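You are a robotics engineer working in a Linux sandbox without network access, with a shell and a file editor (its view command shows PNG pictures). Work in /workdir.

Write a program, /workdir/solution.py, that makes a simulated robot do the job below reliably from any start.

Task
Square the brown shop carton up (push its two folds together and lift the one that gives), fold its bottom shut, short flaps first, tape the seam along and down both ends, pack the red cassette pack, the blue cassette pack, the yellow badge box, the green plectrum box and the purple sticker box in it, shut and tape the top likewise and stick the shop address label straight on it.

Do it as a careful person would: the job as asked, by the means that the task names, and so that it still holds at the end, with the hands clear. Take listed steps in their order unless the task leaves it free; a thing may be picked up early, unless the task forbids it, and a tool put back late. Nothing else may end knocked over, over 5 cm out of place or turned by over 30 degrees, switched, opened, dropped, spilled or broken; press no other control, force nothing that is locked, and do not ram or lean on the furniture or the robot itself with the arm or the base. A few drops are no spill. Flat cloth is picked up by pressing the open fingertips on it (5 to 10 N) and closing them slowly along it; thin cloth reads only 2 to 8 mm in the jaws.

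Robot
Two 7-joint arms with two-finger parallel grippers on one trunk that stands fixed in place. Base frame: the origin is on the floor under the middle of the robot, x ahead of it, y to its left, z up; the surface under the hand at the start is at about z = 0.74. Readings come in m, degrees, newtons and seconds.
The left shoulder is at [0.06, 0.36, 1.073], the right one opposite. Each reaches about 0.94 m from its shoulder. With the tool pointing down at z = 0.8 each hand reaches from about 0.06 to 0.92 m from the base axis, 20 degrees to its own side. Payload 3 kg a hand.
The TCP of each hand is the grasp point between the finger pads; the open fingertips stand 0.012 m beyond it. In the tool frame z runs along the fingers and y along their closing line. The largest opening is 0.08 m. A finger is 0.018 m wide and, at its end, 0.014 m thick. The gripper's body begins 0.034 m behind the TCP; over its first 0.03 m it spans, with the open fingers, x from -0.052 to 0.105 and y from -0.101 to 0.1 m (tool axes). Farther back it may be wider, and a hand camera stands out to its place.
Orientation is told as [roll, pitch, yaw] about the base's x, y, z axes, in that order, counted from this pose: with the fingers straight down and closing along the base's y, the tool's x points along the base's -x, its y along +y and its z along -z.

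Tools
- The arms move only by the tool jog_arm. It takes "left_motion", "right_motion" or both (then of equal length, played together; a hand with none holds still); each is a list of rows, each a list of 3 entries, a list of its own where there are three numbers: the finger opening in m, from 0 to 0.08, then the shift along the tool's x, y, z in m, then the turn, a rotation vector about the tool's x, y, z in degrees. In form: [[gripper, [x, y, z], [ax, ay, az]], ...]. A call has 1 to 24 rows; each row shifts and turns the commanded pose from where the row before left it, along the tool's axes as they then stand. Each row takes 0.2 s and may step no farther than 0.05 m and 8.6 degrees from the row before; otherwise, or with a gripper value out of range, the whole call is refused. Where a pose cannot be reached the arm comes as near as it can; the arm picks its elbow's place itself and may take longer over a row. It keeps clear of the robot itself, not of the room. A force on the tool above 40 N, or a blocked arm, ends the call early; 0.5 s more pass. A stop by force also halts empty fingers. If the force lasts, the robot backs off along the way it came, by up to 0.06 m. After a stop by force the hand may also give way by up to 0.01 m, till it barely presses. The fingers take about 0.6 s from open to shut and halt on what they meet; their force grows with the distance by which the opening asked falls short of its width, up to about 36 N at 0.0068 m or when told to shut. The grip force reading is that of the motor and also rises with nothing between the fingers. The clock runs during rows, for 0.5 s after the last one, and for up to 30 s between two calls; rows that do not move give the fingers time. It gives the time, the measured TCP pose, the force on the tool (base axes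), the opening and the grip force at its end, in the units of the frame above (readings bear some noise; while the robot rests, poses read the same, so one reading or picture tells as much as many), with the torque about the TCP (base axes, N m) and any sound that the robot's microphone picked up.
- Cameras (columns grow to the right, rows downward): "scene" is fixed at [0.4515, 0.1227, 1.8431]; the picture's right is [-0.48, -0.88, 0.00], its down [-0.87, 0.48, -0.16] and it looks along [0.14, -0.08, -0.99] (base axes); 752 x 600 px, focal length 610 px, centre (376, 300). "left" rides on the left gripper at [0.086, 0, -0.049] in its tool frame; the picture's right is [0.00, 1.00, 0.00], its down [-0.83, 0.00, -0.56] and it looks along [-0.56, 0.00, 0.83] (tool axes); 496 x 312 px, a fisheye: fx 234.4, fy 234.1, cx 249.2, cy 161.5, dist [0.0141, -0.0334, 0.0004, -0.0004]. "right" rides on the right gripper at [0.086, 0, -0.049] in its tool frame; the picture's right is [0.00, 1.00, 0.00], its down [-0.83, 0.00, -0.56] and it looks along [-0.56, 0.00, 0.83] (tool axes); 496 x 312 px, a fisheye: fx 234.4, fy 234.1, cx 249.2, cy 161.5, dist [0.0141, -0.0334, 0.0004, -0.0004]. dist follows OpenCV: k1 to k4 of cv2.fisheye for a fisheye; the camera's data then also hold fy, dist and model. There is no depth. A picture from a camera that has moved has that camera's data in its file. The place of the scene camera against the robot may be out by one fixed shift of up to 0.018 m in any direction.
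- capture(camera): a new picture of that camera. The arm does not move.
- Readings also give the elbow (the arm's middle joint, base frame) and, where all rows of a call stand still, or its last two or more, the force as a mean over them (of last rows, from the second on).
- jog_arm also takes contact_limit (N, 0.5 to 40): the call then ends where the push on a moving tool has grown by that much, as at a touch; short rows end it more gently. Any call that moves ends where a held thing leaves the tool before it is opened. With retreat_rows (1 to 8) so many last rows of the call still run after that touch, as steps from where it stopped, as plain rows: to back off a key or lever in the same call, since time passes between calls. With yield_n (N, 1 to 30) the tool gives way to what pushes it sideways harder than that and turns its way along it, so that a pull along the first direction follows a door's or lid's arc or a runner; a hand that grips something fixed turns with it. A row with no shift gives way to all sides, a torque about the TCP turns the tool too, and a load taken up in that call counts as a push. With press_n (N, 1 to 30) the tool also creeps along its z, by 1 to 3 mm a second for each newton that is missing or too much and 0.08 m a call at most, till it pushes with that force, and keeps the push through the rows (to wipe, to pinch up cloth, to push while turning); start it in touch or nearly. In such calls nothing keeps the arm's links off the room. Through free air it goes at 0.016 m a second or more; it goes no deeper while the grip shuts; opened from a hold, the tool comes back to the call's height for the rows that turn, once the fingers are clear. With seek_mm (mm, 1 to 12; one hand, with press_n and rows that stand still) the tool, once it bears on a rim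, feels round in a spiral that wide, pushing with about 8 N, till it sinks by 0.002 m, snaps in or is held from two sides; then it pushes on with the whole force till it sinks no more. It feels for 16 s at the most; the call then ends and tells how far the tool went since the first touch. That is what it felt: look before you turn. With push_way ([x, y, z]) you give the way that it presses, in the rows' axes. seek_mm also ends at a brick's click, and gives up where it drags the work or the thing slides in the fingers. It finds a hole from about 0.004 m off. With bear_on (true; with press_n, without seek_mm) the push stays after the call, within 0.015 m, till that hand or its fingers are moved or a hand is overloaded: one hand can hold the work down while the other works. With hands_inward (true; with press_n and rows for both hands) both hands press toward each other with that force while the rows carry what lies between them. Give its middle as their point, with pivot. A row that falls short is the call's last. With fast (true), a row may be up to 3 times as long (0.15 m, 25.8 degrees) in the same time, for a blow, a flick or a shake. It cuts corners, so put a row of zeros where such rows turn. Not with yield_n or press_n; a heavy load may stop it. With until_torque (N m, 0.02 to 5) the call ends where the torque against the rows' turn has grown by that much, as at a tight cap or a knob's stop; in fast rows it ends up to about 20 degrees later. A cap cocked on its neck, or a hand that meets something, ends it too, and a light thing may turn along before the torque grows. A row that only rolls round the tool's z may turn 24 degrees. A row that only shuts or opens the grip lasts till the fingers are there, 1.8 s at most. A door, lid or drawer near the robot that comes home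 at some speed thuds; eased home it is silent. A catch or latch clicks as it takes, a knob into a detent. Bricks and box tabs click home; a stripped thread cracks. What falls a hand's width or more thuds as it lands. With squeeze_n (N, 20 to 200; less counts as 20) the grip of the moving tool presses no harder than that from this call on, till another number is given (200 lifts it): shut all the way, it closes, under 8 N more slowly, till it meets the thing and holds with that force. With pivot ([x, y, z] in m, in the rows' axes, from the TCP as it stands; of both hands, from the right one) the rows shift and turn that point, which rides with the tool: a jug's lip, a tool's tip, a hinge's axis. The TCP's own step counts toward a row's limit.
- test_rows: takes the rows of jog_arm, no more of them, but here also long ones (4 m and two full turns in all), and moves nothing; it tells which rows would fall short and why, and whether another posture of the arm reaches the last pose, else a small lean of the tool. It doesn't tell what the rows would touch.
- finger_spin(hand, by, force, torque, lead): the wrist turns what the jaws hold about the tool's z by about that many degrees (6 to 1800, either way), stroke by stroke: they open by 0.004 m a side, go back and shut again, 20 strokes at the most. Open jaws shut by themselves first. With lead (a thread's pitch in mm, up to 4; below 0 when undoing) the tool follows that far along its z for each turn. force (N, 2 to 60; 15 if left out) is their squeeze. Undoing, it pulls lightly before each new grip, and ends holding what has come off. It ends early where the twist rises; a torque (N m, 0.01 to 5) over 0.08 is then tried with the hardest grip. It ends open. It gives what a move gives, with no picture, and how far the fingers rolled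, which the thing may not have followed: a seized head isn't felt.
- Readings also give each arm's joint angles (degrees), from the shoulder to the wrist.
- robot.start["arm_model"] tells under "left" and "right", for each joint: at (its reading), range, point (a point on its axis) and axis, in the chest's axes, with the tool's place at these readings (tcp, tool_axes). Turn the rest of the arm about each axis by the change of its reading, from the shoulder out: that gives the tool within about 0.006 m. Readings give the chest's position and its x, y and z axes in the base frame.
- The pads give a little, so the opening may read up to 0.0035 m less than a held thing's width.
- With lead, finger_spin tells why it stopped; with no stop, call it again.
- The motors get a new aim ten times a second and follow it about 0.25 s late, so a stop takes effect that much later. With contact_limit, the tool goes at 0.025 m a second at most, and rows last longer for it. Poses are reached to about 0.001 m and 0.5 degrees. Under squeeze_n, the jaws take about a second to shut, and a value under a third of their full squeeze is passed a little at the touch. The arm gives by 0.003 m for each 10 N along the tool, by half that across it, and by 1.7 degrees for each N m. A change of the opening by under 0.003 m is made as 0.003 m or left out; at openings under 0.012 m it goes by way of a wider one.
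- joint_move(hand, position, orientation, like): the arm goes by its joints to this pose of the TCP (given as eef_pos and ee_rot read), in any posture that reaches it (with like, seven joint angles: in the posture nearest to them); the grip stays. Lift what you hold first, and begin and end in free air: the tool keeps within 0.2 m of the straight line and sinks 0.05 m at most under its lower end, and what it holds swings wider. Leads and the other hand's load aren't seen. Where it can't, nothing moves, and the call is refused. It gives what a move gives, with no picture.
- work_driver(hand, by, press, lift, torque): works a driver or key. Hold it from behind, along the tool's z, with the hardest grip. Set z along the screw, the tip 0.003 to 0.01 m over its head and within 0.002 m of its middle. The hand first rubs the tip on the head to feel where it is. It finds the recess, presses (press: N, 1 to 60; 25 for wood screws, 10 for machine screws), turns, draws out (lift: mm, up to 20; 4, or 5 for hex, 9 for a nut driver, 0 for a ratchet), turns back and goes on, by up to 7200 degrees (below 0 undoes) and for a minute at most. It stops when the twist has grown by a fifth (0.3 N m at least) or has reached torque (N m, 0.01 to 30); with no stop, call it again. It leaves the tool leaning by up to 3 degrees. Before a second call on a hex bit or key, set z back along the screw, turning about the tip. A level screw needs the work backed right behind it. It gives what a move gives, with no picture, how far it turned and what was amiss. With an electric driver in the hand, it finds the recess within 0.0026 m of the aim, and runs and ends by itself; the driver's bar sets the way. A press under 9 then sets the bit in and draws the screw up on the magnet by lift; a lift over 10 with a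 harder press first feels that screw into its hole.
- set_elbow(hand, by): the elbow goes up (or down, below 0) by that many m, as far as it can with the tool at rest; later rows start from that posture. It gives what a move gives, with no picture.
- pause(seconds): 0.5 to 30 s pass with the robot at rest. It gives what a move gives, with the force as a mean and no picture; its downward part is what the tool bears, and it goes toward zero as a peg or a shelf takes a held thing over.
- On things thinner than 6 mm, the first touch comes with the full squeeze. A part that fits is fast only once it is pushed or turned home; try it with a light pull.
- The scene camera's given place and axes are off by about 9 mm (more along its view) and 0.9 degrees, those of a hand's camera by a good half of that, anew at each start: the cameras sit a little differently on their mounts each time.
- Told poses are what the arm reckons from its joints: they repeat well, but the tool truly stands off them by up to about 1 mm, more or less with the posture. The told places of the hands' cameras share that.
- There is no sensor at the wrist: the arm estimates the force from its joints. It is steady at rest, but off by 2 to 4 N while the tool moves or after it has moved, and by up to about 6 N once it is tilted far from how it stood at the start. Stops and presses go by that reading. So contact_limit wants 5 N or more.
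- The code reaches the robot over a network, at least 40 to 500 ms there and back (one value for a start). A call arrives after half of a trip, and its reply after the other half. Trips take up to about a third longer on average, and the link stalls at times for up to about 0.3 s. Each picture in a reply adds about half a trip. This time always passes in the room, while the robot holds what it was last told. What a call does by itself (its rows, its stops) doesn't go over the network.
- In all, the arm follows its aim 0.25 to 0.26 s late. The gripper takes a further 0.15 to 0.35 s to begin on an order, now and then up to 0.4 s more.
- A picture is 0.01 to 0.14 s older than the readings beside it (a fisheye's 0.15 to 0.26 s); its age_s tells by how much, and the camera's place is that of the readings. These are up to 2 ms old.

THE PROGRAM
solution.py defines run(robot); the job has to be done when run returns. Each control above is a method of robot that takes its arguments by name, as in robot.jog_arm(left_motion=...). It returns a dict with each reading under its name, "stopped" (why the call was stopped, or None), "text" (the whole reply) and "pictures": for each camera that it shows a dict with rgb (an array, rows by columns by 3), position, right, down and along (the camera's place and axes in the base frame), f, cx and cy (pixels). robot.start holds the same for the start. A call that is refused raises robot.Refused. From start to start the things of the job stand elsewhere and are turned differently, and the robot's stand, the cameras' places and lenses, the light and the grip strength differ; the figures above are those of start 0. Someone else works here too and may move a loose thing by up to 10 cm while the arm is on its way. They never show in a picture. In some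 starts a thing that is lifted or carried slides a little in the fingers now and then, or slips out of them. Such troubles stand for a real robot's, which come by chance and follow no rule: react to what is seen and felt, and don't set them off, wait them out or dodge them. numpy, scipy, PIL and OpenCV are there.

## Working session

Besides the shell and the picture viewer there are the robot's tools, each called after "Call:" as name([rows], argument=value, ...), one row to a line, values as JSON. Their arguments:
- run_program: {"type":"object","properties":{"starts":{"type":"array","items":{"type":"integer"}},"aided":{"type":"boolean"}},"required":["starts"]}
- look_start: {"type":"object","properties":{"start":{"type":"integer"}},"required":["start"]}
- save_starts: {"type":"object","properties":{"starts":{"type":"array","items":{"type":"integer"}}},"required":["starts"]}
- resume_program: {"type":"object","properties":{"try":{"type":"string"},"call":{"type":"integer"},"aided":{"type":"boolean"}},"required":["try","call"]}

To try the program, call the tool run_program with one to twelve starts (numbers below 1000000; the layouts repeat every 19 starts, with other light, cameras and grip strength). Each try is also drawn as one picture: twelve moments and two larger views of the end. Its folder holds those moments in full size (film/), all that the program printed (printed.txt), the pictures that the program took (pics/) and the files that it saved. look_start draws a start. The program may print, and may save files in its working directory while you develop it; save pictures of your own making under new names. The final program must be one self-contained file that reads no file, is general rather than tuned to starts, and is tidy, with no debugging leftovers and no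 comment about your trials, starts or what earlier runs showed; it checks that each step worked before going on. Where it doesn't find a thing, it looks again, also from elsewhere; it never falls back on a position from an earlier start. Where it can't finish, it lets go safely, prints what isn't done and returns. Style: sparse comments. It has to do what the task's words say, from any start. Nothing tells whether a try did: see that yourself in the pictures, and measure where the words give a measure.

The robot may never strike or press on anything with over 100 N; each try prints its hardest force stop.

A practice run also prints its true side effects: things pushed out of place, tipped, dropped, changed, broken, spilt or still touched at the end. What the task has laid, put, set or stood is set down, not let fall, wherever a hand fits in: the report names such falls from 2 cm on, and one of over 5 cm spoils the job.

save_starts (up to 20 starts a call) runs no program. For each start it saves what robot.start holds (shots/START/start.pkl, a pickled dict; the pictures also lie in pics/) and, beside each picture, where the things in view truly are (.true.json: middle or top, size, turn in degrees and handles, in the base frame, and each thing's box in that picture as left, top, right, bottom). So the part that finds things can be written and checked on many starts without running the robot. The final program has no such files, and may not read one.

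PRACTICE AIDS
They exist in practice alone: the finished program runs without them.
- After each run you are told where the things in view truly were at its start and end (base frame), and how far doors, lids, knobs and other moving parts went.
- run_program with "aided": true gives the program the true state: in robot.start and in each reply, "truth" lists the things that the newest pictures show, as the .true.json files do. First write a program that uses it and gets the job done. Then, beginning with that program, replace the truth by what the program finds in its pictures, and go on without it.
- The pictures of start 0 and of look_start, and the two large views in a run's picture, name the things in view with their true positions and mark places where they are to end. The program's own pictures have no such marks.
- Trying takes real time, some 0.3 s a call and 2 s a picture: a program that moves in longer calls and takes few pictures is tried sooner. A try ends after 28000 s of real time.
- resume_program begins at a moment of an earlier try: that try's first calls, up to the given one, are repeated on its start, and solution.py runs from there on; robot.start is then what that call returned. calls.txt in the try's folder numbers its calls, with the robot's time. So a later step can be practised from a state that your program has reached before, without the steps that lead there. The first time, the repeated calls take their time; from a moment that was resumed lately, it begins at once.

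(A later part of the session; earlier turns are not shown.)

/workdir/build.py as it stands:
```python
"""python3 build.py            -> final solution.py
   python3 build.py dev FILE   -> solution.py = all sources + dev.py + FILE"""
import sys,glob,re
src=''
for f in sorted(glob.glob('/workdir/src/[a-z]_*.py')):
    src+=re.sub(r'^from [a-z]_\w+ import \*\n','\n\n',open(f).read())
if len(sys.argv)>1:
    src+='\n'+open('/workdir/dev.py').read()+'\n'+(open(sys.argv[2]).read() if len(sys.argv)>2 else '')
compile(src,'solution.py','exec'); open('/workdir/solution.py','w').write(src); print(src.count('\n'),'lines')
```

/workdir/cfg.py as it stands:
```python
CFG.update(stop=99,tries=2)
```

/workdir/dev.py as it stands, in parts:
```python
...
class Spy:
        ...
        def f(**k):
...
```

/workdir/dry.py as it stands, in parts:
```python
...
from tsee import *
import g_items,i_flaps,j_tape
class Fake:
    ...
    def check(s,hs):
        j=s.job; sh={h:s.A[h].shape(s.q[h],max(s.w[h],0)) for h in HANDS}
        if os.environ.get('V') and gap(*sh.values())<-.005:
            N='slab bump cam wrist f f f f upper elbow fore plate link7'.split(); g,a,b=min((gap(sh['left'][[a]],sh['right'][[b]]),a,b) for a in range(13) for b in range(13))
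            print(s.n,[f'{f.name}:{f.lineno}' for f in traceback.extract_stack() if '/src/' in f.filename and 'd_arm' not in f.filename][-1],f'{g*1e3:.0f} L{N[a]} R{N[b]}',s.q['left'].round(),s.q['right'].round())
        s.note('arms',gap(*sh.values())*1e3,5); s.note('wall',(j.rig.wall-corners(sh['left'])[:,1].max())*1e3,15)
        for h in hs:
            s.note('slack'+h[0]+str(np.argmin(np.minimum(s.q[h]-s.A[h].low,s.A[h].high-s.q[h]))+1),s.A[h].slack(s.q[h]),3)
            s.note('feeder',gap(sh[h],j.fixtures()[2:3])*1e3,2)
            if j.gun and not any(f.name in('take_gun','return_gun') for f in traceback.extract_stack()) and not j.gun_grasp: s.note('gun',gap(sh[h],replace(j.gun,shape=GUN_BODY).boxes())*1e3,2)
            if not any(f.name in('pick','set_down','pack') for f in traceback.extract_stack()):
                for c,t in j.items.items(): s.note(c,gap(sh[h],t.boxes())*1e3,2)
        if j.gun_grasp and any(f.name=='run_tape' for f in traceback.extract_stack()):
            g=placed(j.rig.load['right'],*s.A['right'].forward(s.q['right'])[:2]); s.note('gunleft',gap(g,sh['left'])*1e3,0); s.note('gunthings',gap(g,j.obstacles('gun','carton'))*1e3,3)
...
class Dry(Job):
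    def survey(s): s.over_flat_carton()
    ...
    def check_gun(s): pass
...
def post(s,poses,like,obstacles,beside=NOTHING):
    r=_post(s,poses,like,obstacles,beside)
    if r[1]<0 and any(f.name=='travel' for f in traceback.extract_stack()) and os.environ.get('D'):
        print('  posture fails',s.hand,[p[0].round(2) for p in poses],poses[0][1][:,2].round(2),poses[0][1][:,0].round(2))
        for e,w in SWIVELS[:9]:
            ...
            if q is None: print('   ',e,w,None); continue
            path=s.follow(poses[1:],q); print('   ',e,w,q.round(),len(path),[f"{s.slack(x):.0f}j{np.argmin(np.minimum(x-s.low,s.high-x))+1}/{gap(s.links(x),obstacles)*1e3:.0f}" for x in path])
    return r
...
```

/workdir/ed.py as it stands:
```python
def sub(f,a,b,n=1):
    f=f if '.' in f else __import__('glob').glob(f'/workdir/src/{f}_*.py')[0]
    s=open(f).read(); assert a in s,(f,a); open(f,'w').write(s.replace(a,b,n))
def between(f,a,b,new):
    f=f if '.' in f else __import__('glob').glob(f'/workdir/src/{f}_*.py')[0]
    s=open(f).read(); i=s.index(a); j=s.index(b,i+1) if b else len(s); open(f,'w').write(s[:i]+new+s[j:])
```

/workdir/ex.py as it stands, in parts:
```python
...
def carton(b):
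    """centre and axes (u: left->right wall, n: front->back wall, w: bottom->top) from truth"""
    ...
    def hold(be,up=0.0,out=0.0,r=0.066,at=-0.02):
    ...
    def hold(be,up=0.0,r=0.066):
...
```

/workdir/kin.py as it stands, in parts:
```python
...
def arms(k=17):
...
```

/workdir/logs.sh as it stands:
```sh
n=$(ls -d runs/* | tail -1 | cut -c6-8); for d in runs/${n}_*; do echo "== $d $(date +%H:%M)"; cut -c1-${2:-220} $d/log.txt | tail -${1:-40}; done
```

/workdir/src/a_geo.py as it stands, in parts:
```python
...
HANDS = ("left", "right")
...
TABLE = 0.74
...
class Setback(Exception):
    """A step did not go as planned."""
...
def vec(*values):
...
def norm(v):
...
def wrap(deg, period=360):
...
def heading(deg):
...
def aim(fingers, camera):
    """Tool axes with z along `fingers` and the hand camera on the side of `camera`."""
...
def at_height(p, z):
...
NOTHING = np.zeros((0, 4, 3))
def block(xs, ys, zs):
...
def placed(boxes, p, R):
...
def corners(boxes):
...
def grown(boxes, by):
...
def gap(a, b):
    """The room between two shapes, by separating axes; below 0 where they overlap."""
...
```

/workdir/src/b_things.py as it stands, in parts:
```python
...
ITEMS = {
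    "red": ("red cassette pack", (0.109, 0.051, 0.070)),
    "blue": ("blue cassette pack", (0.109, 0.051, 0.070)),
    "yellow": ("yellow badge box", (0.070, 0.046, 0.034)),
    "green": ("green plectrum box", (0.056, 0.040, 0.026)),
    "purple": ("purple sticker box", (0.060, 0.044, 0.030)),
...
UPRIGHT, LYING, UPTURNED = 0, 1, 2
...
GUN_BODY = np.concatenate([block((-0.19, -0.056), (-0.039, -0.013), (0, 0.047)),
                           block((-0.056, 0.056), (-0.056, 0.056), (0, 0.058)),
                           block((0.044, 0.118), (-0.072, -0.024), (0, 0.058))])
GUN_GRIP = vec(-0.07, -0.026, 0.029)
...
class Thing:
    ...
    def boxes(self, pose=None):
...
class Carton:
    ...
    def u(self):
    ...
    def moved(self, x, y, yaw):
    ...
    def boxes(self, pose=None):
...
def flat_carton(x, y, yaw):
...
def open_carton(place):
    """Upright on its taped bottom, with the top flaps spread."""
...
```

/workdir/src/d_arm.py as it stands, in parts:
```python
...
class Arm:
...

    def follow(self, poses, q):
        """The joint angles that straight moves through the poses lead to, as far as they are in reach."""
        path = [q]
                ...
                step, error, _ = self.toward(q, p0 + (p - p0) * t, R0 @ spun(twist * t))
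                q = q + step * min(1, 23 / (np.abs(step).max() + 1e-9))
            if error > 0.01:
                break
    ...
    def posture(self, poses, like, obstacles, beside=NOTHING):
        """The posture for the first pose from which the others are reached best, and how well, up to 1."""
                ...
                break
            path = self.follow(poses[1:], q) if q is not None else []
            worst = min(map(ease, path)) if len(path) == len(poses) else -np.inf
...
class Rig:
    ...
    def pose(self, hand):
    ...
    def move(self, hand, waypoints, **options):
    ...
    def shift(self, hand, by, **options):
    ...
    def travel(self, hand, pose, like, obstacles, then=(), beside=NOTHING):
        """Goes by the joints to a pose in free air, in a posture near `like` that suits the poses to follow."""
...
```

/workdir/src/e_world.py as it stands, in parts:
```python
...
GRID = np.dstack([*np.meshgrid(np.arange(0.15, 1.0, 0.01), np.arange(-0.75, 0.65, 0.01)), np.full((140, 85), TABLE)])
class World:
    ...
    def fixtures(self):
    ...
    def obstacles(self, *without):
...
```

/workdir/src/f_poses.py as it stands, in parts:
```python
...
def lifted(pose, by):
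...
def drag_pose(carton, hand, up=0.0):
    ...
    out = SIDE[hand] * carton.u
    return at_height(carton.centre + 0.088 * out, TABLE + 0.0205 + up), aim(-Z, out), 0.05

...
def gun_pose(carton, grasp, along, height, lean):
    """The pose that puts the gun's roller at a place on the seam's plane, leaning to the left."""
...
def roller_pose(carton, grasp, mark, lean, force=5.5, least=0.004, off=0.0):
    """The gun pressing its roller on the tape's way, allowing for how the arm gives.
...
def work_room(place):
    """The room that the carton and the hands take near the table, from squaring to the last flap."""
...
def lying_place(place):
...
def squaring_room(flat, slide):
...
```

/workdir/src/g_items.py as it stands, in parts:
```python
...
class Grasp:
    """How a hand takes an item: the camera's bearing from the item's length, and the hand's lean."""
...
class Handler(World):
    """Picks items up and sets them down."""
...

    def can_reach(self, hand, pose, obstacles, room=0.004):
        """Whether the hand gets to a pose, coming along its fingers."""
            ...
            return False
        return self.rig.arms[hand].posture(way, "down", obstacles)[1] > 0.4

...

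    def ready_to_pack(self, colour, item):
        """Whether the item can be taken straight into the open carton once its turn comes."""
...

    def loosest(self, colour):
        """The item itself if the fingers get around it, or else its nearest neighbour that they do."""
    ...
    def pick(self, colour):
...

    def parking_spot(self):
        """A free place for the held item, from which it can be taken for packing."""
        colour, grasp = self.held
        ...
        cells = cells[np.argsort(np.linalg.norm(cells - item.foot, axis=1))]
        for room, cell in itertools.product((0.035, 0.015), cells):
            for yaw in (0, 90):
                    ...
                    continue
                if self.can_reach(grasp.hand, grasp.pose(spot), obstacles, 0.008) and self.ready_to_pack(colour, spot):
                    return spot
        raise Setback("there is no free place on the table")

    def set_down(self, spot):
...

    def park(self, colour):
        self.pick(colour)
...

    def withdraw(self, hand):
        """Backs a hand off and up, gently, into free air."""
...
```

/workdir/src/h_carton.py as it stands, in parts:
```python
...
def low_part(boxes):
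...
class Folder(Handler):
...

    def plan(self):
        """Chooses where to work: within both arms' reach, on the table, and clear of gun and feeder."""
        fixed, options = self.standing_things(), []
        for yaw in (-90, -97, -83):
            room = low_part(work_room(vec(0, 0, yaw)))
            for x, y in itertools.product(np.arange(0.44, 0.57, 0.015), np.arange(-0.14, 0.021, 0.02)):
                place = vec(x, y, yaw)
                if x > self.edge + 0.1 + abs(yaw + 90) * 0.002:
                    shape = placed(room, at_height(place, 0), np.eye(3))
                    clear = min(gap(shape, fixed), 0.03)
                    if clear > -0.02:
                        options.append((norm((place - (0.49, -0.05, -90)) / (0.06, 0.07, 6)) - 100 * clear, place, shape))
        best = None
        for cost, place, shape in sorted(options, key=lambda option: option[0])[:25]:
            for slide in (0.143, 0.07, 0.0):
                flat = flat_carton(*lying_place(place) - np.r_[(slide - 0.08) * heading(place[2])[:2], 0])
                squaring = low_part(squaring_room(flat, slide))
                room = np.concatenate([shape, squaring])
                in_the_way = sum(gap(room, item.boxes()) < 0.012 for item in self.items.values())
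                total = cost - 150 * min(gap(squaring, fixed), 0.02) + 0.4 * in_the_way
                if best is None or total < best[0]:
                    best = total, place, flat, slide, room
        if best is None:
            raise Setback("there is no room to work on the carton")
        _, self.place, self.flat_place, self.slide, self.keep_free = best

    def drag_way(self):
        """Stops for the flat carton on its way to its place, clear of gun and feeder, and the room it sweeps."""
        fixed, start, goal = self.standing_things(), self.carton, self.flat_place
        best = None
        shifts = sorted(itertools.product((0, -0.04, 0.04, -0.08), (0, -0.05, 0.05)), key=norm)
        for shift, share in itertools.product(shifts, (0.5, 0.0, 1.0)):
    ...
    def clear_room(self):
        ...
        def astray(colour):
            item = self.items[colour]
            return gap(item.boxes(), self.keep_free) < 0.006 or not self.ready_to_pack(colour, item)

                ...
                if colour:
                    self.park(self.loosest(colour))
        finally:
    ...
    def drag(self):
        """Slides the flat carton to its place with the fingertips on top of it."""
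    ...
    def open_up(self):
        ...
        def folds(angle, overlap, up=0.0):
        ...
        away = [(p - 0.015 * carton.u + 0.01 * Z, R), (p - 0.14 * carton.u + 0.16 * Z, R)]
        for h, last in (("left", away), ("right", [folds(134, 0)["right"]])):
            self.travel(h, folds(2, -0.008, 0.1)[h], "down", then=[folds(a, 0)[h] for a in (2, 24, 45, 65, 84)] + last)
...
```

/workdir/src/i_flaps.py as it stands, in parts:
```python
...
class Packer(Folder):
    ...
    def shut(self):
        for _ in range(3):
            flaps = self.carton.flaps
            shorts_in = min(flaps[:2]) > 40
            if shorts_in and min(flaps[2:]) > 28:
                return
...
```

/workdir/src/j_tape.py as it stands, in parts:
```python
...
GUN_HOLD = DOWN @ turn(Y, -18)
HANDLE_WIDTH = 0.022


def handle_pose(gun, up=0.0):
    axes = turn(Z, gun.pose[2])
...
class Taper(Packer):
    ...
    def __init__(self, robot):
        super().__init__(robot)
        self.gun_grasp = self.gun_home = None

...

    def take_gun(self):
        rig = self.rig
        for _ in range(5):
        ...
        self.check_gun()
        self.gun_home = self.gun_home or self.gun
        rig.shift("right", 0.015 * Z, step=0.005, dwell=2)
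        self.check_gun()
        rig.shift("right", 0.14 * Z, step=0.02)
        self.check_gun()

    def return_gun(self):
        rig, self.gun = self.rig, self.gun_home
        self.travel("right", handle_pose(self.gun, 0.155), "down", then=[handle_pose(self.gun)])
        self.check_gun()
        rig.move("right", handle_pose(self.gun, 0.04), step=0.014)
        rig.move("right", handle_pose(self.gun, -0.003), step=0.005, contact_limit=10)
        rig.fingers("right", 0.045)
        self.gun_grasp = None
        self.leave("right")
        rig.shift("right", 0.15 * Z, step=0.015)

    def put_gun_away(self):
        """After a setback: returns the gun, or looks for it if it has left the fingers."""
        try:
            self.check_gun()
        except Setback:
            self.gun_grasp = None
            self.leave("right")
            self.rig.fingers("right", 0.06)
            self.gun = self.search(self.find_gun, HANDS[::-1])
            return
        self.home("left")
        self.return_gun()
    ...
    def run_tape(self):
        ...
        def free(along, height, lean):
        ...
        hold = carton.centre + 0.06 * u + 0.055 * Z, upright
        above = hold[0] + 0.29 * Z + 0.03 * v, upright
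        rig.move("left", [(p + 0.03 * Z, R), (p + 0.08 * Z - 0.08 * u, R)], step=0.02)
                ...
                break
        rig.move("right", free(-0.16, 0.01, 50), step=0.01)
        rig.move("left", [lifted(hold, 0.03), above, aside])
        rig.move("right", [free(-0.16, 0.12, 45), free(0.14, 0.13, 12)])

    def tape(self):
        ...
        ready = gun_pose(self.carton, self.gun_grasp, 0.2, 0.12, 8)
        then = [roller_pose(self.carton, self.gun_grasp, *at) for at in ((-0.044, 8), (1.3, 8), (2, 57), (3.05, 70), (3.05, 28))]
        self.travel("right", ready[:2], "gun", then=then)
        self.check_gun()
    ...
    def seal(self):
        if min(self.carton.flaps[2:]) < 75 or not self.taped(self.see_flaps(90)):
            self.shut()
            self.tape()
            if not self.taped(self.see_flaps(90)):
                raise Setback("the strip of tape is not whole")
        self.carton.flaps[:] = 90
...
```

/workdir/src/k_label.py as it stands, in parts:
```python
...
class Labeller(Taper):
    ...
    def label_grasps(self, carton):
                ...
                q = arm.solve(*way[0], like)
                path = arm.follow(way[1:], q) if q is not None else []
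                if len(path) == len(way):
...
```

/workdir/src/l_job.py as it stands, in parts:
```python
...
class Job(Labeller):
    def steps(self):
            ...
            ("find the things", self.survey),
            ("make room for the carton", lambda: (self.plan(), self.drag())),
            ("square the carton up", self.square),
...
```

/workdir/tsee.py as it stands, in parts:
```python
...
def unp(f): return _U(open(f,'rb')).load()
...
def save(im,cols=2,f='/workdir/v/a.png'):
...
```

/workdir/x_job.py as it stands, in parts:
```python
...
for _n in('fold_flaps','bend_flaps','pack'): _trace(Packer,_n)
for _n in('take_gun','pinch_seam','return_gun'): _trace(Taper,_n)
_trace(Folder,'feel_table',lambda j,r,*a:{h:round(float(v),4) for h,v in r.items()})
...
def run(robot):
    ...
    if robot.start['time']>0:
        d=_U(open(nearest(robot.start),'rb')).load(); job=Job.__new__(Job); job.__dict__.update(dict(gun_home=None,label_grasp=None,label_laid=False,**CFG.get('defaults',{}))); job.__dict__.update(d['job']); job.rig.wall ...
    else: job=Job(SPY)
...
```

```bash
cd /workdir; python3 - <<'E'
from ed import *
sub('d','''    def follow(self, poses, q):
        """The joint angles that straight moves through the poses lead to, as far as they are in reach."""''','''    def follow(self, poses, q, swing=np.inf):
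        """The joint angles that straight moves through the poses lead to, as far as they are in reach
        and no joint has to swing by more than that in one small step."""''')
sub('d','''                q = q + step * min(1, 23 / (np.abs(step).max() + 1e-9))
            if error > 0.01:''','''                if np.abs(step).max() > swing:
                    return path
                q = q + step * min(1, 23 / (np.abs(step).max() + 1e-9))
            if error > 0.01:''')
sub('d','path = self.follow(poses[1:], q) if q','path = self.follow(poses[1:], q, 13) if q')
sub('k','path = arm.follow(way[1:], q) if q','path = arm.follow(way[1:], q, 13) if q')
sub('dry.py',"path=s.follow(poses[1:],q); print","path=s.follow(poses[1:],q,13); print")
sub('dry.py',"import g_items,i_flaps,j_tape","import g_items,i_flaps,j_tape,functools; print=functools.partial(print,flush=True)")
# tape path
sub('j','''        then = [roller_pose(self.carton, self.gun_grasp, *at) for at in ((-0.044, 8), (1.3, 8), (2, 57), (3.05, 70), (3.05, 28))]
''','''        then = [roller_pose(self.carton, self.gun_grasp, *at) for at in ((-0.044, 8), (1, 8), (1.3, 8), (2, 57), (3, 70), (3.05, 70))]
        then += [gun_pose(self.carton, self.gun_grasp, *at) for at in ((-0.121, 0.0, 38), *GUN_AWAY)]
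''')
sub('j','''        rig.move("right", free(-0.16, 0.01, 50), step=0.01)
''','''        rig.move("right", free(*GUN_AWAY[0]), step=0.01)
''')
sub('j','[free(-0.16, 0.12, 45), free(0.14, 0.13, 12)]','[free(*at) for at in GUN_AWAY[1:]]')
sub('j','HANDLE_WIDTH = 0.022\n','''HANDLE_WIDTH = 0.022
# After the cut: the roller's place along and above the carton's middle, and the gun's lean.
GUN_AWAY = ((-0.16, 0.01, 50), (-0.16, 0.12, 45), (0.14, 0.13, 12))
''')
sub('j','above = hold[0] + 0.29 * Z + 0.03 * v, upright','above = hold[0] + 0.29 * Z + 0.03 * v, aim(0.2 * (u + v) - Z, -u)')
# gun aside
sub('j','self.gun_grasp = self.gun_home = None','self.gun_grasp = self.gun_home = self.gun_rest = None')
sub('j','''    def take_gun(self):
        rig = self.rig''','''    def take_gun(self, lift=0.155):
        rig = self.rig''')
sub('j','''        self.gun_home = self.gun_home or self.gun
''','''        self.gun_home, self.gun_rest = self.gun_home or self.gun, self.gun_rest or self.gun
''')
sub('j','rig.shift("right", 0.14 * Z, step=0.02)','rig.move("right", handle_pose(self.gun, lift), step=0.02)')
between('j','    def return_gun','        rig.move("right", handle_pose(self.gun, -0.003)','''    def return_gun(self):
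        self.travel("right", handle_pose(self.gun_rest, 0.155), "down", then=[handle_pose(self.gun_rest)])
        self.lay_gun()

    def move_gun_aside(self):
        """Sets the gun down farther to the right for the time being, if it lies where the hands will work."""
        def body(by):
            return replace(self.gun, shape=GUN_BODY).boxes(self.gun.pose - (0, by, 0))

        if gap(body(0), self.keep_free) < 0.01:
            others = self.obstacles("gun")[2:]
            by = max(np.arange(0.04, 0.25, 0.02), key=lambda by: min(gap(body(by), self.keep_free), gap(body(by), others), 0.04))
            self.take_gun(0.02)
            self.gun_rest = replace(self.gun, pose=self.gun.pose - (0, by, 0))
            self.rig.move("right", handle_pose(self.gun_rest, 0.02), step=0.015)
            self.lay_gun()

    def lay_gun(self):
        rig, self.gun = self.rig, self.gun_rest
        self.check_gun()
        rig.move("right", handle_pose(self.gun, min(0.04, rig.told["right"][0][2] - handle_pose(self.gun)[0][2])), step=0.014)
''')
sub('j','''            self.shut()
            self.tape()''','''            self.shut()
            if self.carton.roll == UPRIGHT:
                self.gun_rest = self.gun_home
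            self.tape()''')
sub('l','lambda: (self.plan(), self.drag())','lambda: (self.plan(), self.move_gun_aside(), self.drag())')
between('h','    def plan(self)','    def drag_way','''    def plan(self):
        """Chooses where to work: within both arms' reach, on the table, and clear of the feeder."""
        feeder, gun = self.fixtures()[2:], replace(self.gun, shape=GUN_BODY).boxes()
        options = []

        def crowding(shape):
            return 2.5 * (gap(shape, gun) < 0.012) - 120 * min(gap(shape, feeder), 0.02)

        for yaw in (-90, -97, -83):
            room = low_part(work_room(vec(0, 0, yaw)))
            for x, y in itertools.product(np.arange(0.44, 0.57, 0.015), np.arange(-0.14, -0.01, 0.02)):
                place, stretch = vec(x, y, yaw), norm(vec(x, y) - self.rig.arms["left"].points[1, :2])
                if x > self.edge + 0.1 + abs(yaw + 90) * 0.002 and stretch < 0.66:
                    shape = placed(room, at_height(place, 0), np.eye(3))
                    cost = norm((place - (0.49, -0.06, -90)) / (0.05, 0.06, 6)) + 60 * max(0, stretch - 0.63)
                    options.append((cost + crowding(shape), place, shape))
        best = None
        for cost, place, shape in sorted(options, key=lambda option: option[0])[:12]:
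            for slide in (0.143, 0.07, 0.0):
                flat = flat_carton(*lying_place(place) - np.r_[(slide - 0.08) * heading(place[2])[:2], 0])
                squaring = low_part(squaring_room(flat, slide))
                room = np.concatenate([shape, squaring])
                in_the_way = sum(gap(room, item.boxes()) < 0.012 for item in self.items.values())
                total = cost + crowding(squaring) + 0.4 * in_the_way
                if best is None or total < best[0]:
                    best = total, place, flat, slide, room
        if best is None:
            raise Setback("there is no room to work on the carton")
        _, self.place, self.flat_place, self.slide, self.keep_free = best

''')
sub('h','''else [folds(134, 0)["right"]])''' if 0 else '''("right", [folds(134, 0)["right"]])''','''("right", [folds(134, 0)["right"], folds(87, 0)["right"], lifted(folds(87, -0.05)["right"], 0.06)])''')
sub('g','def can_reach(self, hand, pose, obstacles, room=0.004):','def can_reach(self, hand, pose, obstacles, room=0.004, ease=0.4):')
sub('g','posture(way, "down", obstacles)[1] > 0.4','posture(way, "down", obstacles)[1] > ease')
sub('g','grasp.pose(spot), obstacles, 0.008)','grasp.pose(spot), obstacles, 0.008, 0.8)')
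sub('x_job.py','gun_home=None,','gun_home=None,gun_rest=None,')
sub('x_job.py',"'take_gun','pinch_seam','return_gun'","'take_gun','pinch_seam','lay_gun'")
sub('dry.py',"('take_gun','return_gun')","('take_gun','return_gun','lay_gun')")
E
cat > dr.sh <<'E'
printf '%s\n' "$@" | xargs -P2 -I{} sh -c 'D=1 W=400 python3 dry.py {} > /tmp/d{}.txt 2>&1'
for j in "$@"; do tail -${T:-7} /tmp/d$j.txt | sed -E 's/arms@[a-z_>T]+=-?[0-9] //g; s/arms@[a-z_>T]+=-?[0-9]$//' | cut -c1-${C:-260}; done
E
chmod +x dr.sh; time ./dr.sh $(seq 0 18)
```

```text
0 [  0.44  -0.08 -97.  ] s0.07 n535 15s slackr4@turn_to>flip=0 
1 [  0.485  -0.06  -90.   ] s0.143 n553 16s 
2 [  0.53  -0.06 -90.  ] s0.143 n518 15s 
3 [  0.44  -0.06 -90.  ] s0.07 n521 20s 
4 [  0.485  -0.08  -90.   ] s0.07 n565 22s 
5 [  0.455  -0.08  -90.   ] s0.0 n562 21s arms@tape>run_tape=-11 
6 [  0.47  -0.08 -90.  ] s0.143 n589 23s 
7 [  0.44  -0.14 -90.  ] s0.07 n592 26s slackr5@travel>swing=3 slackr4@tape>run_tape=1
8 [  0.53  -0.06 -90.  ] s0.143 n553 21s 
9 [  0.485  -0.06  -90.   ] s0.07 n602 26s arms@drag=-28 
10 [  0.455  -0.08  -90.   ] s0.143 n555 18s arms@tape>run_tape=-11 
11 [  0.53  -0.06 -90.  ] s0.143 n926 33s wall@drag=8 wall@travel>swing=8 wall@reach_for>T=8 
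12 [  0.455  -0.06  -90.   ] s0.0 n571 21s arms@tape>run_tape=-15 
13 [  0.53  -0.06 -90.  ] s0.143 n33 3s !! [1] Setback('there is no free place on the table') <lambda>:9>drag:109>clear_room:92>park:174>parking_spot:159 
14 [  0.455  -0.06  -90.   ] s0.143 n572 20s wall@tape>run_tape=12 wall@run_tape>T=12 arms@tape>run_tape=-15 slackr6@return_gun>lay_gun=2
15 [  0.44  -0.12 -90.  ] s0.143 n582 26s slackr4@tape>run_tape=2 
16 [  0.47  -0.06 -90.  ] s0.07 n546 18s 
17 [  0.485  -0.06  -90.   ] s0.143 n525 18s 
18 [  0.53  -0.06 -90.  ] s0.143 n569 16s 
real	3m15.522s
user	6m8.331s
sys	0m1.489s
```

```bash
cd /workdir; python3 - <<'E'
from ed import *
sub('h','return 2.5 * (gap(shape, gun) < 0.012)','return 0.8 * (gap(shape, gun) < 0.012)')
sub('h',"/ (0.05, 0.06, 6))","/ (0.04, 0.06, 4))")
E
python3 build.py dev x_job.py
cat > dpic.py <<'E'
from dry import *
k=int(sys.argv[1]); L=copy.deepcopy(unp('/workdir/layouts2.pkl')[k]); st=pickle.load(open(f'/workdir/shots/{k}/start.pkl','rb')); f=Fake(st); j=Dry(f); f.job=j; j.rig.reading=f.r; j.rig.told=dict(f.cmd)
j.rig.wall=L.pop('wall'); j.__dict__.update(L); j.carton.pose[:2]+=0.08*j.carton.u[:2]; j.bare=L.get('bare',(GRID[...,0]>j.edge)&(GRID[...,1]<j.rig.wall-.12)&(GRID[...,0]<.8))
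j.survey(); j.plan(); im=np.full((450,650,3),255,np.uint8); px=lambda P:np.c_[(0.7-P[:,1])*500,(1.05-P[:,0])*500].astype(np.int32)
for p in px(GRID[j.bare]): cv2.circle(im,tuple(p.tolist()),1,(200,200,200),-1)
def D(b,c,t=1):
    for x in b: cv2.polylines(im,[cv2.convexHull(px(corners(x[None])))],True,c,t)
D(j.keep_free,(255,200,200)); D(j.drag_way()[1],(200,255,200)); D(j.obstacles(*ITEMS)[2:],(0,0,0))
for c,t in j.items.items(): D(t.boxes(),dict(red=(255,0,0),blue=(0,0,255),yellow=(200,200,0),green=(0,160,0),purple=(160,0,160))[c],2)
sd=Handler.set_down
def sd2(s,spot): print(s.held[0],s.items[s.held[0]].pose.round(2),'->',spot.pose.round(2),s.held[1],flush=True); D(spot.boxes(),(255,128,0),1); sd(s,spot)
Handler.set_down=sd2
try: j.move_gun_aside(); j.drag()
except Setback as e: print(e,j.held)
save(im,f=f'/workdir/v/d{k}.png')
E
(python3 dpic.py 13 > /tmp/p13.txt 2>&1; python3 dpic.py 11 > /tmp/p11.txt 2>&1; V=1 STOP=1 python3 dry.py 9 > /tmp/p9.txt 2>&1) > /dev/null 2>&1 &
echo started
```

```text
2521 lines
started
```

Call:
resume_program(try="105_start1", call=458, aided=true)

```text
start 1: the program ran to its end; ended at 1264 s after 157 calls; force stops 0; side effects: shop gun is still touched; picture: runs/106_start1/film.png
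truly, at the start (base frame, m): brown shop carton middle [0.45, -0.009, 0.742], turned -59.0 degrees; red cassette pack middle [0.579, 0.213, 0.775], turned -7.0 degrees; brown shop carton inside top [0.414, -0.031, 0.823], turned -59.0 degrees; blue cassette pack middle [0.419, 0.218, 0.775], turned 87.0 degrees; yellow badge box middle [0.735, -0.008, 0.757], turned -152.0 degrees; green plectrum box middle [0.434, 0.377, 0.753], turned 168.0 degrees; purple sticker box middle [0.787, -0.199, 0.755], turned -92.0 degrees; shop address label middle [0.738, 0.177, 0.815], turned -106.0 degrees; brown shop carton right wall middle [0.548, -0.172, 0.745], turned to 2.0 degrees (shut 90.0, open 0.0); brown shop carton back wall middle [0.533, -0.146, 0.751], turned to 178.0 degrees (shut 90.0, open 0.0); brown shop carton right bottom flap middle [0.475, -0.216, 0.745], turned to -0.0 degrees (shut 90.0, open 0.0); brown shop carton right top flap middle [0.621, -0.128, 0.745], turned to -0.0 degrees (shut 90.0, open 0.0); brown shop carton back bottom flap middle [0.456, -0.192, 0.751], turned to 0.0 degrees (shut 90.0, open 0.0); brown shop carton back top flap middle [0.609, -0.1, 0.751], turned to 0.0 degrees (shut 90.0, open 0.0); red tape gun middle [0.641, -0.46, 0.769], turned 3.0 degrees; brown shop carton front bottom flap middle [0.374, -0.055, 0.742], turned to 0.0 degrees (shut 90.0, open 0.0)
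truly, at the end (base frame, m): brown shop carton middle [0.567, -0.06, 0.79], turned -93.0 degrees; shop address label middle [0.738, 0.177, 0.815], turned -106.0 degrees; red tape gun middle [0.492, 0.129, 0.971], turned -93.0 degrees; brown shop carton left top flap middle [0.489, 0.013, 0.834], turned to 90.0 degrees (shut 90.0, open 0.0); brown shop carton left wall middle [0.49, 0.053, 0.79], turned to 88.0 degrees (shut 90.0, open 0.0); brown shop carton front top flap middle [0.526, -0.058, 0.838], turned to 90.3 degrees (shut 90.0, open 0.0); brown shop carton back top flap middle [0.444, -0.059, 0.838], turned to 90.3 degrees (shut 90.0, open 0.0); brown shop carton right top flap middle [0.48, -0.129, 0.834], turned to 90.0 degrees (shut 90.0, open 0.0); brown shop carton back wall middle [0.403, -0.057, 0.79], turned to 92.0 degrees (shut 90.0, open 0.0); label feeder middle [0.764, 0.17, 0.777], turned -106.0 degrees; brown shop carton right wall middle [0.48, -0.17, 0.79], turned to 88.0 degrees (shut 90.0, open 0.0)
truly, parts that move: brown shop carton right wall turns from 90 (shut) to 0 (open) degrees: 2 at the start, 2 to 135 on the way, 88 at the end; brown shop carton back wall turns from 90 (shut) to 0 (open) degrees: 178 at the start, 45 to 178 on the way, 92 at the end; brown shop carton right bottom flap turns from 90 (shut) to 0 (open) degrees: -0 at the start, -0 to 91.1 on the way, 89.7 at the end; brown shop carton right top flap turns from 90 (shut) to 0 (open) degrees: -0 at the start, -125.3 to 91.7 on the way, 90 at the end; brown shop carton back bottom flap turns from 90 (shut) to 0 (open) degrees: 0 at the start, 0 to 90.3 on the way, 90 at the end; brown shop carton back top flap turns from 90 (shut) to 0 (open) degrees: 0 at the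 start, -110.8 to 90.3 on the way, 90.3 at the end; brown shop carton front bottom flap turns from 90 (shut) to 0 (open) degrees: 0 at the start, 0 to 90.3 on the way, 90 at the end; brown shop carton left top flap turns from 90 (shut) to 0 (open) degrees: 0 at the start, -126.3 to 92.6 on the way, 90 at the end
```

```bash
cd /workdir; ./logs.sh 50 220; cat /tmp/p13.txt /tmp/p11.txt; cut -c1-160 /tmp/p9.txt | tail -5; python3 -c "
import cv2,numpy as np
cv2.imwrite('v/a.png',np.hstack([cv2.imread(f'v/d{k}.png') for k in (13,11)]))"
```

```text
== runs/106_start1 16:58
[13] fold its top shut n458 t912 cpu1
  fit n464 m0.95 r0 0.483 -0.059 -91.7 w87 90 90 90 90 -67 -66 -58 -57 | err -1,-1,0,0.2 88 b 90 90 90? 90? t -67 -66 -58 -58
  bend_flaps[True, 1, np.float64(80.9986504593906), -13, 30] n473 
  bend_flaps[False, 1, np.float64(88.9408238761183), -2, 30] n479 
  fit n486 m0.99 r0 0.485 -0.058 -92.9 w87 90 90 90 90 -17 -19 -9 -3 | err -1,-0,0,0.1 88 b 90 90 90? 90? t -17 -20 -9 -4
  fit n527 m0.98 r0 0.485 -0.059 -92.8 w88 90 90 90 90 130 118 40 41 | err -1,-0,0,0.3 88 b 90 90 90? 90? t 88 88 41 41
  fold_flaps n527 
[14] tape its top n528 t1071 cpu3
  find_gun n532 red:0,0,0
  take_gun n537 
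  fit n545 m0.99 r0 0.485 -0.059 -93.0 w88 90 90 90 90 130 119 40 41 | err -1,-0,0,0.4 88 b 90 90? 90? 90? t 88 88 41 41
  pinch_seam n549 
  bear_on[5, 10] n552 0.0000 F[ 0.2 -1.6  6.8] ['heard: rip', 'heard: rip, rip']
  astray n559 left d[ 33.108  11.9   275.1  ] rot15.1 F[ 1.3  1.2 -0.5] q[-13.  17.  65. 102. -19.  56. -37.] ['w 11 (row 11: the arm would meet the other arm; short by 0.015 m and 1.0 degrees)']
  !! n559 Setback('the left hand fell short') seal:2157>tape:2141>g:2462>run_tape:2113>move:890>go:867
  lay_gun n571 
  fit n580 m0.98 r0 0.485 -0.060 -92.9 w88 90 90 90 90 84 71 109 90 | err -1,-0,0,0.3 88 b 90 90 90? 90? t 90 90 90 90
  fit n585 m0.98 r0 0.485 -0.059 -92.9 w88 90 90 90 90 84 72 111 90 | err -1,-0,0,0.3 88 b 90 90 90? 90? t 90 90 90 90
  taped n585 False
  find_gun n589 red:1,0,1
  take_gun n594 
  fit n601 m0.99 r0 0.485 -0.060 -92.9 w88 90 90 90 90 84 74 111 90 | err -2,-0,0,0.3 88 b 90 90? 90? 90? t 90 90 90 90
  pinch_seam n605 
  bear_on[5, 10] n608 0.0000 F[-0.9 -0.5  5.9] ['heard: rip', 'heard: rip, rip']
  astray n615 left d[ 33.766  14.457 274.5  ] rot15.0 F[-0.4 -0.2 -0.3] q[-13.  17.  65. 103. -19.  56. -37.] ['w 11 (row 11: the arm would meet the other arm; short by 0.016 m and 1.0 degrees)']
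  !! n615 Setback('the left hand fell short') seal:2157>tape:2141>g:2462>run_tape:2113>move:890>go:867
red [  0.62   0.17 114.  ] -> [ 0.67  0.27 90.  ] Grasp(hand='left', side=180, roll=0, pitch=0, offset=0.29)
there is no free place on the table ('yellow', Grasp(hand='left', side=180, roll=18, pitch=0, offset=0.29))
red [  0.51   0.28 -19.  ] -> [0.59 0.31 0.  ] Grasp(hand='left', side=180, roll=0, pitch=0, offset=0.29)
blue [  0.51   0.16 -96.  ] -> [  0.71   0.19 -90.  ] Grasp(hand='left', side=0, roll=0, pitch=0, offset=0.29)
yellow [ 0.62  0.08 86.  ] -> [0.73 0.37 0.  ] Grasp(hand='left', side=180, roll=0, pitch=0, offset=0.29)
blue [  0.71   0.19 -90.  ] -> [  0.71   0.19 -90.  ] Grasp(hand='left', side=0, roll=0, pitch=0, offset=0.29)
blue [  0.71   0.19 -90.  ] -> [  0.71   0.19 -90.  ] Grasp(hand='left', side=0, roll=0, pitch=0, offset=0.29)
blue [  0.71   0.19 -90.  ] -> [  0.71   0.19 -90.  ] Grasp(hand='left', side=0, roll=0, pitch=0, offset=0.29)
blue [  0.71   0.19 -90.  ] -> [  0.71   0.19 -90.  ] Grasp(hand='left', side=0, roll=0, pitch=0, offset=0.29)
blue [  0.71   0.19 -90.  ] -> [  0.71   0.19 -90.  ] Grasp(hand='left', side=0, roll=0, pitch=0, offset=0.29)
blue [  0.71   0.19 -90.  ] -> [  0.71   0.19 -90.  ] Grasp(hand='left', side=0, roll=0, pitch=0, offset=0.29)
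blue [  0.71   0.19 -90.  ] -> [  0.71   0.19 -90.  ] Grasp(hand='left', side=0, roll=0, pitch=0, offset=0.29)
blue [  0.71   0.19 -90.  ] -> [  0.71   0.19 -90.  ] Grasp(hand='left', side=0, roll=0, pitch=0, offset=0.29)
blue [  0.71   0.19 -90.  ] -> [  0.71   0.19 -90.  ] Grasp(hand='left', side=0, roll=0, pitch=0, offset=0.29)
blue [  0.71   0.19 -90.  ] -> [  0.71   0.19 -90.  ] Grasp(hand='left', side=0, roll=0, pitch=0, offset=0.29)
blue [  0.71   0.19 -90.  ] -> [  0.71   0.19 -90.  ] Grasp(hand='left', side=0, roll=0, pitch=0, offset=0.29)
blue [  0.71   0.19 -90.  ] -> [  0.71   0.19 -90.  ] Grasp(hand='left', side=0, roll=0, pitch=0, offset=0.29)
blue [  0.71   0.19 -90.  ] -> [  0.71   0.19 -90.  ] Grasp(hand='left', side=0, roll=0, pitch=0, offset=0.29)
blue [  0.71   0.19 -90.  ] -> [  0.71   0.19 -90.  ] Grasp(hand='left', side=0, roll=0, pitch=0, offset=0.29)
blue [  0.71   0.19 -90.  ] -> [  0.71   0.19 -90.  ] Grasp(hand='left', side=0, roll=0, pitch=0, offset=0.29)
blue [  0.71   0.19 -90.  ] -> [  0.71   0.19 -90.  ] Grasp(hand='left', side=0, roll=0, pitch=0, offset=0.29)
blue [  0.71   0.19 -90.  ] -> [  0.71   0.19 -90.  ] Grasp(hand='left', side=0, roll=0, pitch=0, offset=0.29)
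80 drag:121 -28 Llink7 Rplate [ 33.  69.  21.  59. -23.  56. -17.] [   5.   39.   -4.  114.    6.   28. -112.]
81 drag:124 -23 Llink7 Rplate [ 30.  60.  21.  77. -25.  48. -15.] [   8.   35.   -4.  122.    6.   23. -108.]
81 drag:124 -18 Llink7 Rplate [ 28.  53.  22.  90. -26.  42. -14.] [  11.   31.   -4.  130.    7.   19. -104.]
81 drag:124 -14 Llink7 Rplate [ 26.  48.  22. 101. -28.  37. -13.] [  14.   27.   -5.  138.    8.   15. -100.]
9 [  0.485  -0.06  -90.   ] s0.07 n87 5s arms@drag=-28
```

```bash
cd /workdir
cat > t2.py <<'E'
from tsee import *
S=unp('runs/106_start1/s14.pkl'); rig=S['job']['rig']; A=rig.arms; c0=S['job']['carton']
N='slab bump cam wrist f f f f upper elbow fore plate link7'.split()+['gun']*3
grasp=(-GUN_HOLD.T@GUN_GRIP,GUN_HOLD.T); load=placed(GUN_BODY,*grasp)
def near(a,b):
    G=np.array([[gap(a[[i]],b[[j]]) for j in range(len(b))] for i in range(len(a))]); L=G.copy(); L[:8,:8]=9; L[:,13:]=9
    i,j=np.unravel_index(L.argmin(),L.shape); return L.min()*1e3,N[i],N[j],G[:8,:8].min()*1e3,G[:,13:].min()*1e3
obs=np.concatenate([block((.3,1.2),(-1,1),(0,TABLE)),block((-1,1.5),(.62,1),(0,2))])
for roll,sealed in((0,True),(2,False)):
  for x,y in((.485,-.06),(.53,-.06),(.44,-.12)):
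    c=replace(c0.moved(x,y,-92),roll=roll,sealed=sealed); u,v=c.u,c.v
    then=[roller_pose(c,grasp,*at) for at in ((-0.044, 8), (1, 8), (1.3, 8), (1.95, 55), (3, 70), (3.05, 70))]+[gun_pose(c,grasp,*at) for at in ((-0.121, 0.0, 38), *GUN_AWAY)]
    ready=gun_pose(c,grasp,.2,.12,8); q,e=A['right'].posture([ready,*then],'gun',obs); P=A['right'].follow(then,q); R=A['right'].shape(P[4],.022,load)
    print(roll,x,y,'R',P[4].round(),'top',corners(R[:8])[:,2].max().round(2),corners(R[8:13])[:,2].max().round(2),corners(R[13:])[:,2].max().round(2))
    up=aim(-Z,-u); hold=c.centre+.06*u+.055*Z,up; aside=c.centre-.36*u+.36*Z+.1*v,up
    for lean,dv,dz in((.2*(u+v),.03,.29),(0*u,.03,.29),(.2*u,.07,.29),(.2*u,.07,.33),(0*u,.08,.29),(.3*u+.2*v,.1,.33)):
        above=hold[0]+dz*Z+dv*v,aim(lean-Z,-u); mid=[(aside[0]+(above[0]-aside[0])*t,above[1] if t>.4 else up) for t in(.33,.66)]; dn=((above[0]+hold[0])/2,up)
        ql,e=A['left'].posture([aside,above,hold],'down',obs,R); 
        if ql is None: print('   none'); continue
        PL=A['left'].follow([*mid,above,dn,hold],ql); r=[near(A['left'].shape(x,.07),R) for x in PL]; w=min(r)
        print(f'   {lean.round(1)} {dv} {dz} ease {e:.1f} j4 {min(x[3] for x in PL):.0f} links',*['%.0f'%a[0] for a in r],w[1:3],'hands %.0f gun %.0f'%(min(a[3] for a in r),min(a[4] for a in r)))
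E
python3 t2.py
```

```text
0 0.485 -0.06 R [  45.   37.   26.  102.  -98.   89. -102.] top 1.09 1.39 1.05
   [ 0.2 -0.2  0. ] 0.03 0.29 ease 0.5 j4 99 links 114 125 72 47 34 21 ('fore', 'fore') hands 69 gun 41
   [-0. -0.  0.] 0.03 0.29 ease 0.6 j4 83 links 114 125 106 72 35 23 ('fore', 'fore') hands 69 gun 41
   [-0.  -0.2  0. ] 0.07 0.29 ease 0.6 j4 84 links 112 125 107 93 45 21 ('fore', 'fore') hands 72 gun 41
   [-0.  -0.2  0. ] 0.07 0.33 ease 0.6 j4 78 links 112 125 106 92 49 22 ('fore', 'fore') hands 85 gun 41
   [-0. -0.  0.] 0.08 0.29 ease 0.6 j4 70 links 112 125 105 79 53 28 ('fore', 'fore') hands 73 gun 41
   [ 0.2 -0.3  0. ] 0.1 0.33 ease 0.5 j4 86 links 112 124 113 98 54 19 ('fore', 'fore') hands 86 gun 41
0 0.53 -0.06 R [  47.   38.   19.   98.  -98.   83. -103.] top 1.09 1.37 1.05
   [ 0.2 -0.2  0. ] 0.03 0.29 ease 0.4 j4 91 links 160 138 101 61 32 3 ('fore', 'fore') hands 69 gun 41
   [-0. -0.  0.] 0.03 0.29 ease 0.5 j4 72 links 160 138 126 82 35 6 ('fore', 'fore') hands 69 gun 41
   [-0.  -0.2  0. ] 0.07 0.29 ease 0.4 j4 73 links 160 150 147 103 40 2 ('fore', 'fore') hands 72 gun 41
   [-0.  -0.2  0. ] 0.07 0.33 ease 0.4 j4 66 links 160 154 147 100 46 3 ('fore', 'fore') hands 85 gun 41
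   [-0. -0.  0.] 0.08 0.29 ease 0.5 j4 54 links 160 154 140 50 46 7 ('fore', 'fore') hands 73 gun 41
   [ 0.2 -0.3  0. ] 0.1 0.33 ease 0.4 j4 75 links 160 158 149 112 50 1 ('fore', 'fore') hands 86 gun 41
0 0.44 -0.12 R [  24.   34.   50.  119. -103.   99.  -96.] top 1.09 1.42 1.05
   [ 0.2 -0.2  0. ] 0.03 0.29 ease 0.5 j4 95 links 95 107 50 7 9 13 ('fore', 'fore') hands 69 gun 41
   [-0. -0.  0.] 0.03 0.29 ease 0.6 j4 77 links 91 107 67 12 26 34 ('slab', 'elbow') hands 69 gun 41
   [-0.  -0.2  0. ] 0.07 0.29 ease 0.6 j4 81 links 91 109 92 51 30 25 ('fore', 'fore') hands 72 gun 41
   [-0.  -0.2  0. ] 0.07 0.33 ease 0.6 j4 75 links 91 109 91 50 31 26 ('fore', 'fore') hands 85 gun 41
   [-0. -0.  0.] 0.08 0.29 ease 0.6 j4 65 links 91 110 99 62 41 34 ('fore', 'slab') hands 73 gun 41
   [ 0.2 -0.3  0. ] 0.1 0.33 ease 0.6 j4 83 links 91 111 90 64 38 24 ('fore', 'fore') hands 86 gun 41
2 0.485 -0.06 R [  34.   32.   39.  103. -100.   93. -109.] top 1.16 1.42 1.13
   [ 0.2 -0.2  0. ] 0.03 0.29 ease 0.5 j4 91 links 99 111 94 54 32 9 ('fore', 'fore') hands 69 gun 41
   [-0. -0.  0.] 0.03 0.29 ease 0.5 j4 69 links 99 111 96 50 32 9 ('fore', 'fore') hands 69 gun 41
   [-0.  -0.2  0. ] 0.07 0.29 ease 0.5 j4 71 links 97 113 99 51 43 9 ('fore', 'fore') hands 72 gun 41
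   [-0.  -0.2  0. ] 0.07 0.33 ease 0.5 j4 61 links 97 113 97 44 48 10 ('fore', 'fore') hands 84 gun 41
   [-0. -0.  0.] 0.08 0.29 ease 0.5 j4 51 links 97 113 83 20 46 16 ('fore', 'fore') hands 73 gun 41
   [ 0.2 -0.3  0. ] 0.1 0.33 ease 0.5 j4 73 links 97 114 109 60 49 7 ('fore', 'fore') hands 86 gun 41
2 0.53 -0.06 R [  39.   32.   29.   99.  -99.   86. -110.] top 1.16 1.41 1.13
   [ 0.2 -0.2  0. ] 0.03 0.29 ease 0.4 j4 82 links 140 144 113 77 30 -8 ('fore', 'fore') hands 69 gun 33
   [-0. -0.  0.] 0.03 0.29 ease 0.4 j4 54 links 140 144 119 36 32 -6 ('fore', 'fore') hands 69 gun 33
   [-0.  -0.2  0. ] 0.07 0.29 ease 0.4 j4 56 links 140 148 121 46 37 -9 ('fore', 'fore') hands 72 gun 33
   [-0.  -0.2  0. ] 0.07 0.33 ease -0.0 j4 40 links 124 120 120 9 20 -47 ('fore', 'fore') hands 85 gun 25
   none
   [ 0.2 -0.3  0. ] 0.1 0.33 ease 0.4 j4 59 links 140 143 133 65 41 -10 ('fore', 'fore') hands 86 gun 33
2 0.44 -0.12 R [ -47.  -42.  104.  121.  -56.   49. -112.] top 1.16 1.42 1.13
   [ 0.2 -0.2  0. ] 0.03 0.29 ease 0.6 j4 87 links 93 103 112 88 63 30 ('fore', 'fore') hands 69 gun 41
   [-0. -0.  0.] 0.03 0.29 ease 0.6 j4 63 links 93 103 104 57 62 29 ('fore', 'fore') hands 69 gun 41
   [-0.  -0.2  0. ] 0.07 0.29 ease 0.6 j4 68 links 93 103 105 68 52 28 ('fore', 'fore') hands 72 gun 40
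   [-0.  -0.2  0. ] 0.07 0.33 ease 0.6 j4 58 links 93 103 104 63 54 28 ('fore', 'fore') hands 85 gun 40
   [-0. -0.  0.] 0.08 0.29 ease 0.2 j4 43 links 93 104 92 -10 23 15 ('elbow', 'fore') hands 73 gun 29
   [ 0.2 -0.3  0. ] 0.1 0.33 ease 0.6 j4 70 links 93 103 108 78 49 28 ('fore', 'fore') hands 86 gun 40
```

View /workdir/v/a.png

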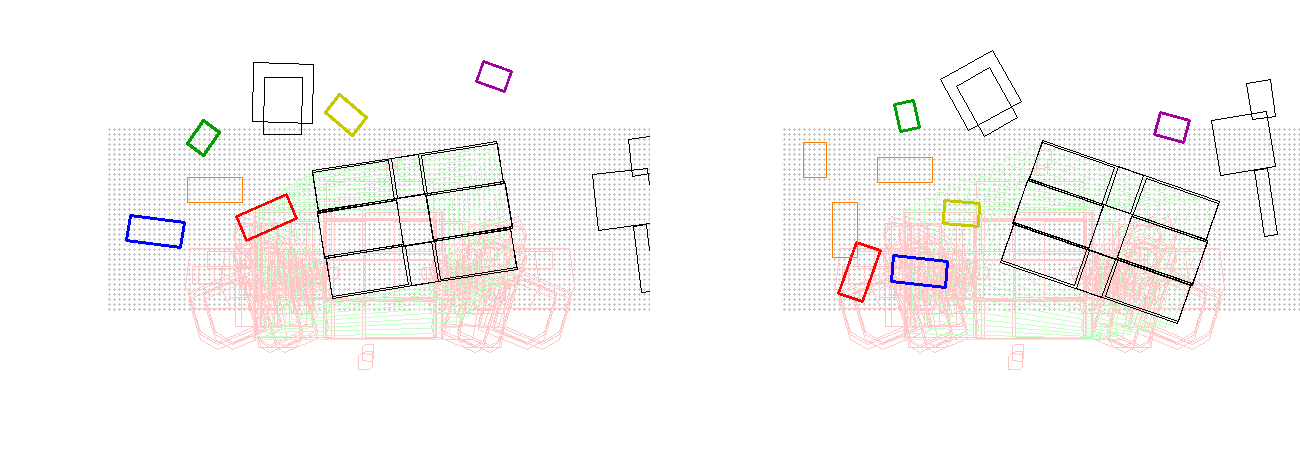

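```bash
cd /workdir; python3 - <<'E'
from ed import *
sub('j','above = hold[0] + 0.29 * Z + 0.03 * v, aim(0.2 * (u + v) - Z, -u)','above = hold[0] + 0.29 * Z + 0.07 * v, aim(0.2 * u - Z, -u)')
sub('f','carton.centre + 0.088 * out','carton.centre + 0.105 * out')
between('g','    def ready_to_pack','    def loosest','''    def packing_obstacles(self, colour):
        """What will stand around an item once its turn to be packed comes."""
        earlier = list(ITEMS)[:list(ITEMS).index(colour) + 1]
        return np.concatenate([self.obstacles("carton", *earlier), open_carton(self.place).boxes()])

    def ready_to_pack(self, colour, item):
        """Whether the item can be taken straight into the open carton."""
        obstacles = self.packing_obstacles(colour)
        grasps = (Grasp(hand, side, 0, pitch, 0.29) for pitch in (0, 9, -9) for hand in HANDS for side in (0, 180))
        return any(self.can_reach(grasp.hand, grasp.pose(item), obstacles, 0.007) for grasp in grasps)

''')
sub('g','def parking_spot(self):','def parking_spot(self, avoid=NOTHING):')
sub('g','"""A free place for the held item, from which it can be taken for packing."""','"""A free place for the held item, if possible one from which it can be taken for packing."""')
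between('g','        for room, cell in itertools','        raise Setback("there is no free','''        keep_free = np.concatenate([self.keep_free, avoid])
        for (room, choosy), cell in itertools.product(((0.035, True), (0.015, True), (0.015, False)), cells):
            for yaw in (0, 90):
                spot = replace(item, pose=np.r_[cell[:2], item.pose[2] + wrap(yaw - item.pose[2], 180)])
                shape = spot.boxes()
                if gap(shape, obstacles[1:]) < room or gap(shape, keep_free) < room / 2:
                    continue
                if self.can_reach(grasp.hand, grasp.pose(spot), obstacles, 0.008, 0.8 if choosy else 0.5):
                    if not choosy or self.ready_to_pack(colour, spot):
                        return spot
''')
between('g','    def park(self','    def withdraw','''    def make_way(self, colour):
        """Sets an item aside, or first the neighbour that keeps the fingers from it."""
        first = self.loosest(colour)
        self.pick(first)
        self.set_down(self.parking_spot(NOTHING if first == colour else grown(self.items[colour].boxes(), 0.09)))

''')
sub('h','''            return gap(item.boxes(), self.keep_free) < 0.006 or not self.ready_to_pack(colour, item)''','''            if gap(item.boxes(), self.keep_free) < 0.006:
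                return True
            return not self.ready_to_pack(colour, item) and not any(self.grasps(item, self.packing_obstacles(colour)))''')
sub('h','self.park(self.loosest(colour))','self.make_way(colour)')
sub('i','''        for _ in range(3):
            grasp = self.pick(colour)''','''        for _ in range(3):
            if self.loosest(colour) != colour:
                self.make_way(colour)
            grasp = self.pick(colour)''')
E
python3 build.py dev x_job.py; (./dr.sh 13 11 9 7 0 18 15 3 > /tmp/dr.txt 2>&1 &) ; echo ok
```

```text
2533 lines
ok
```

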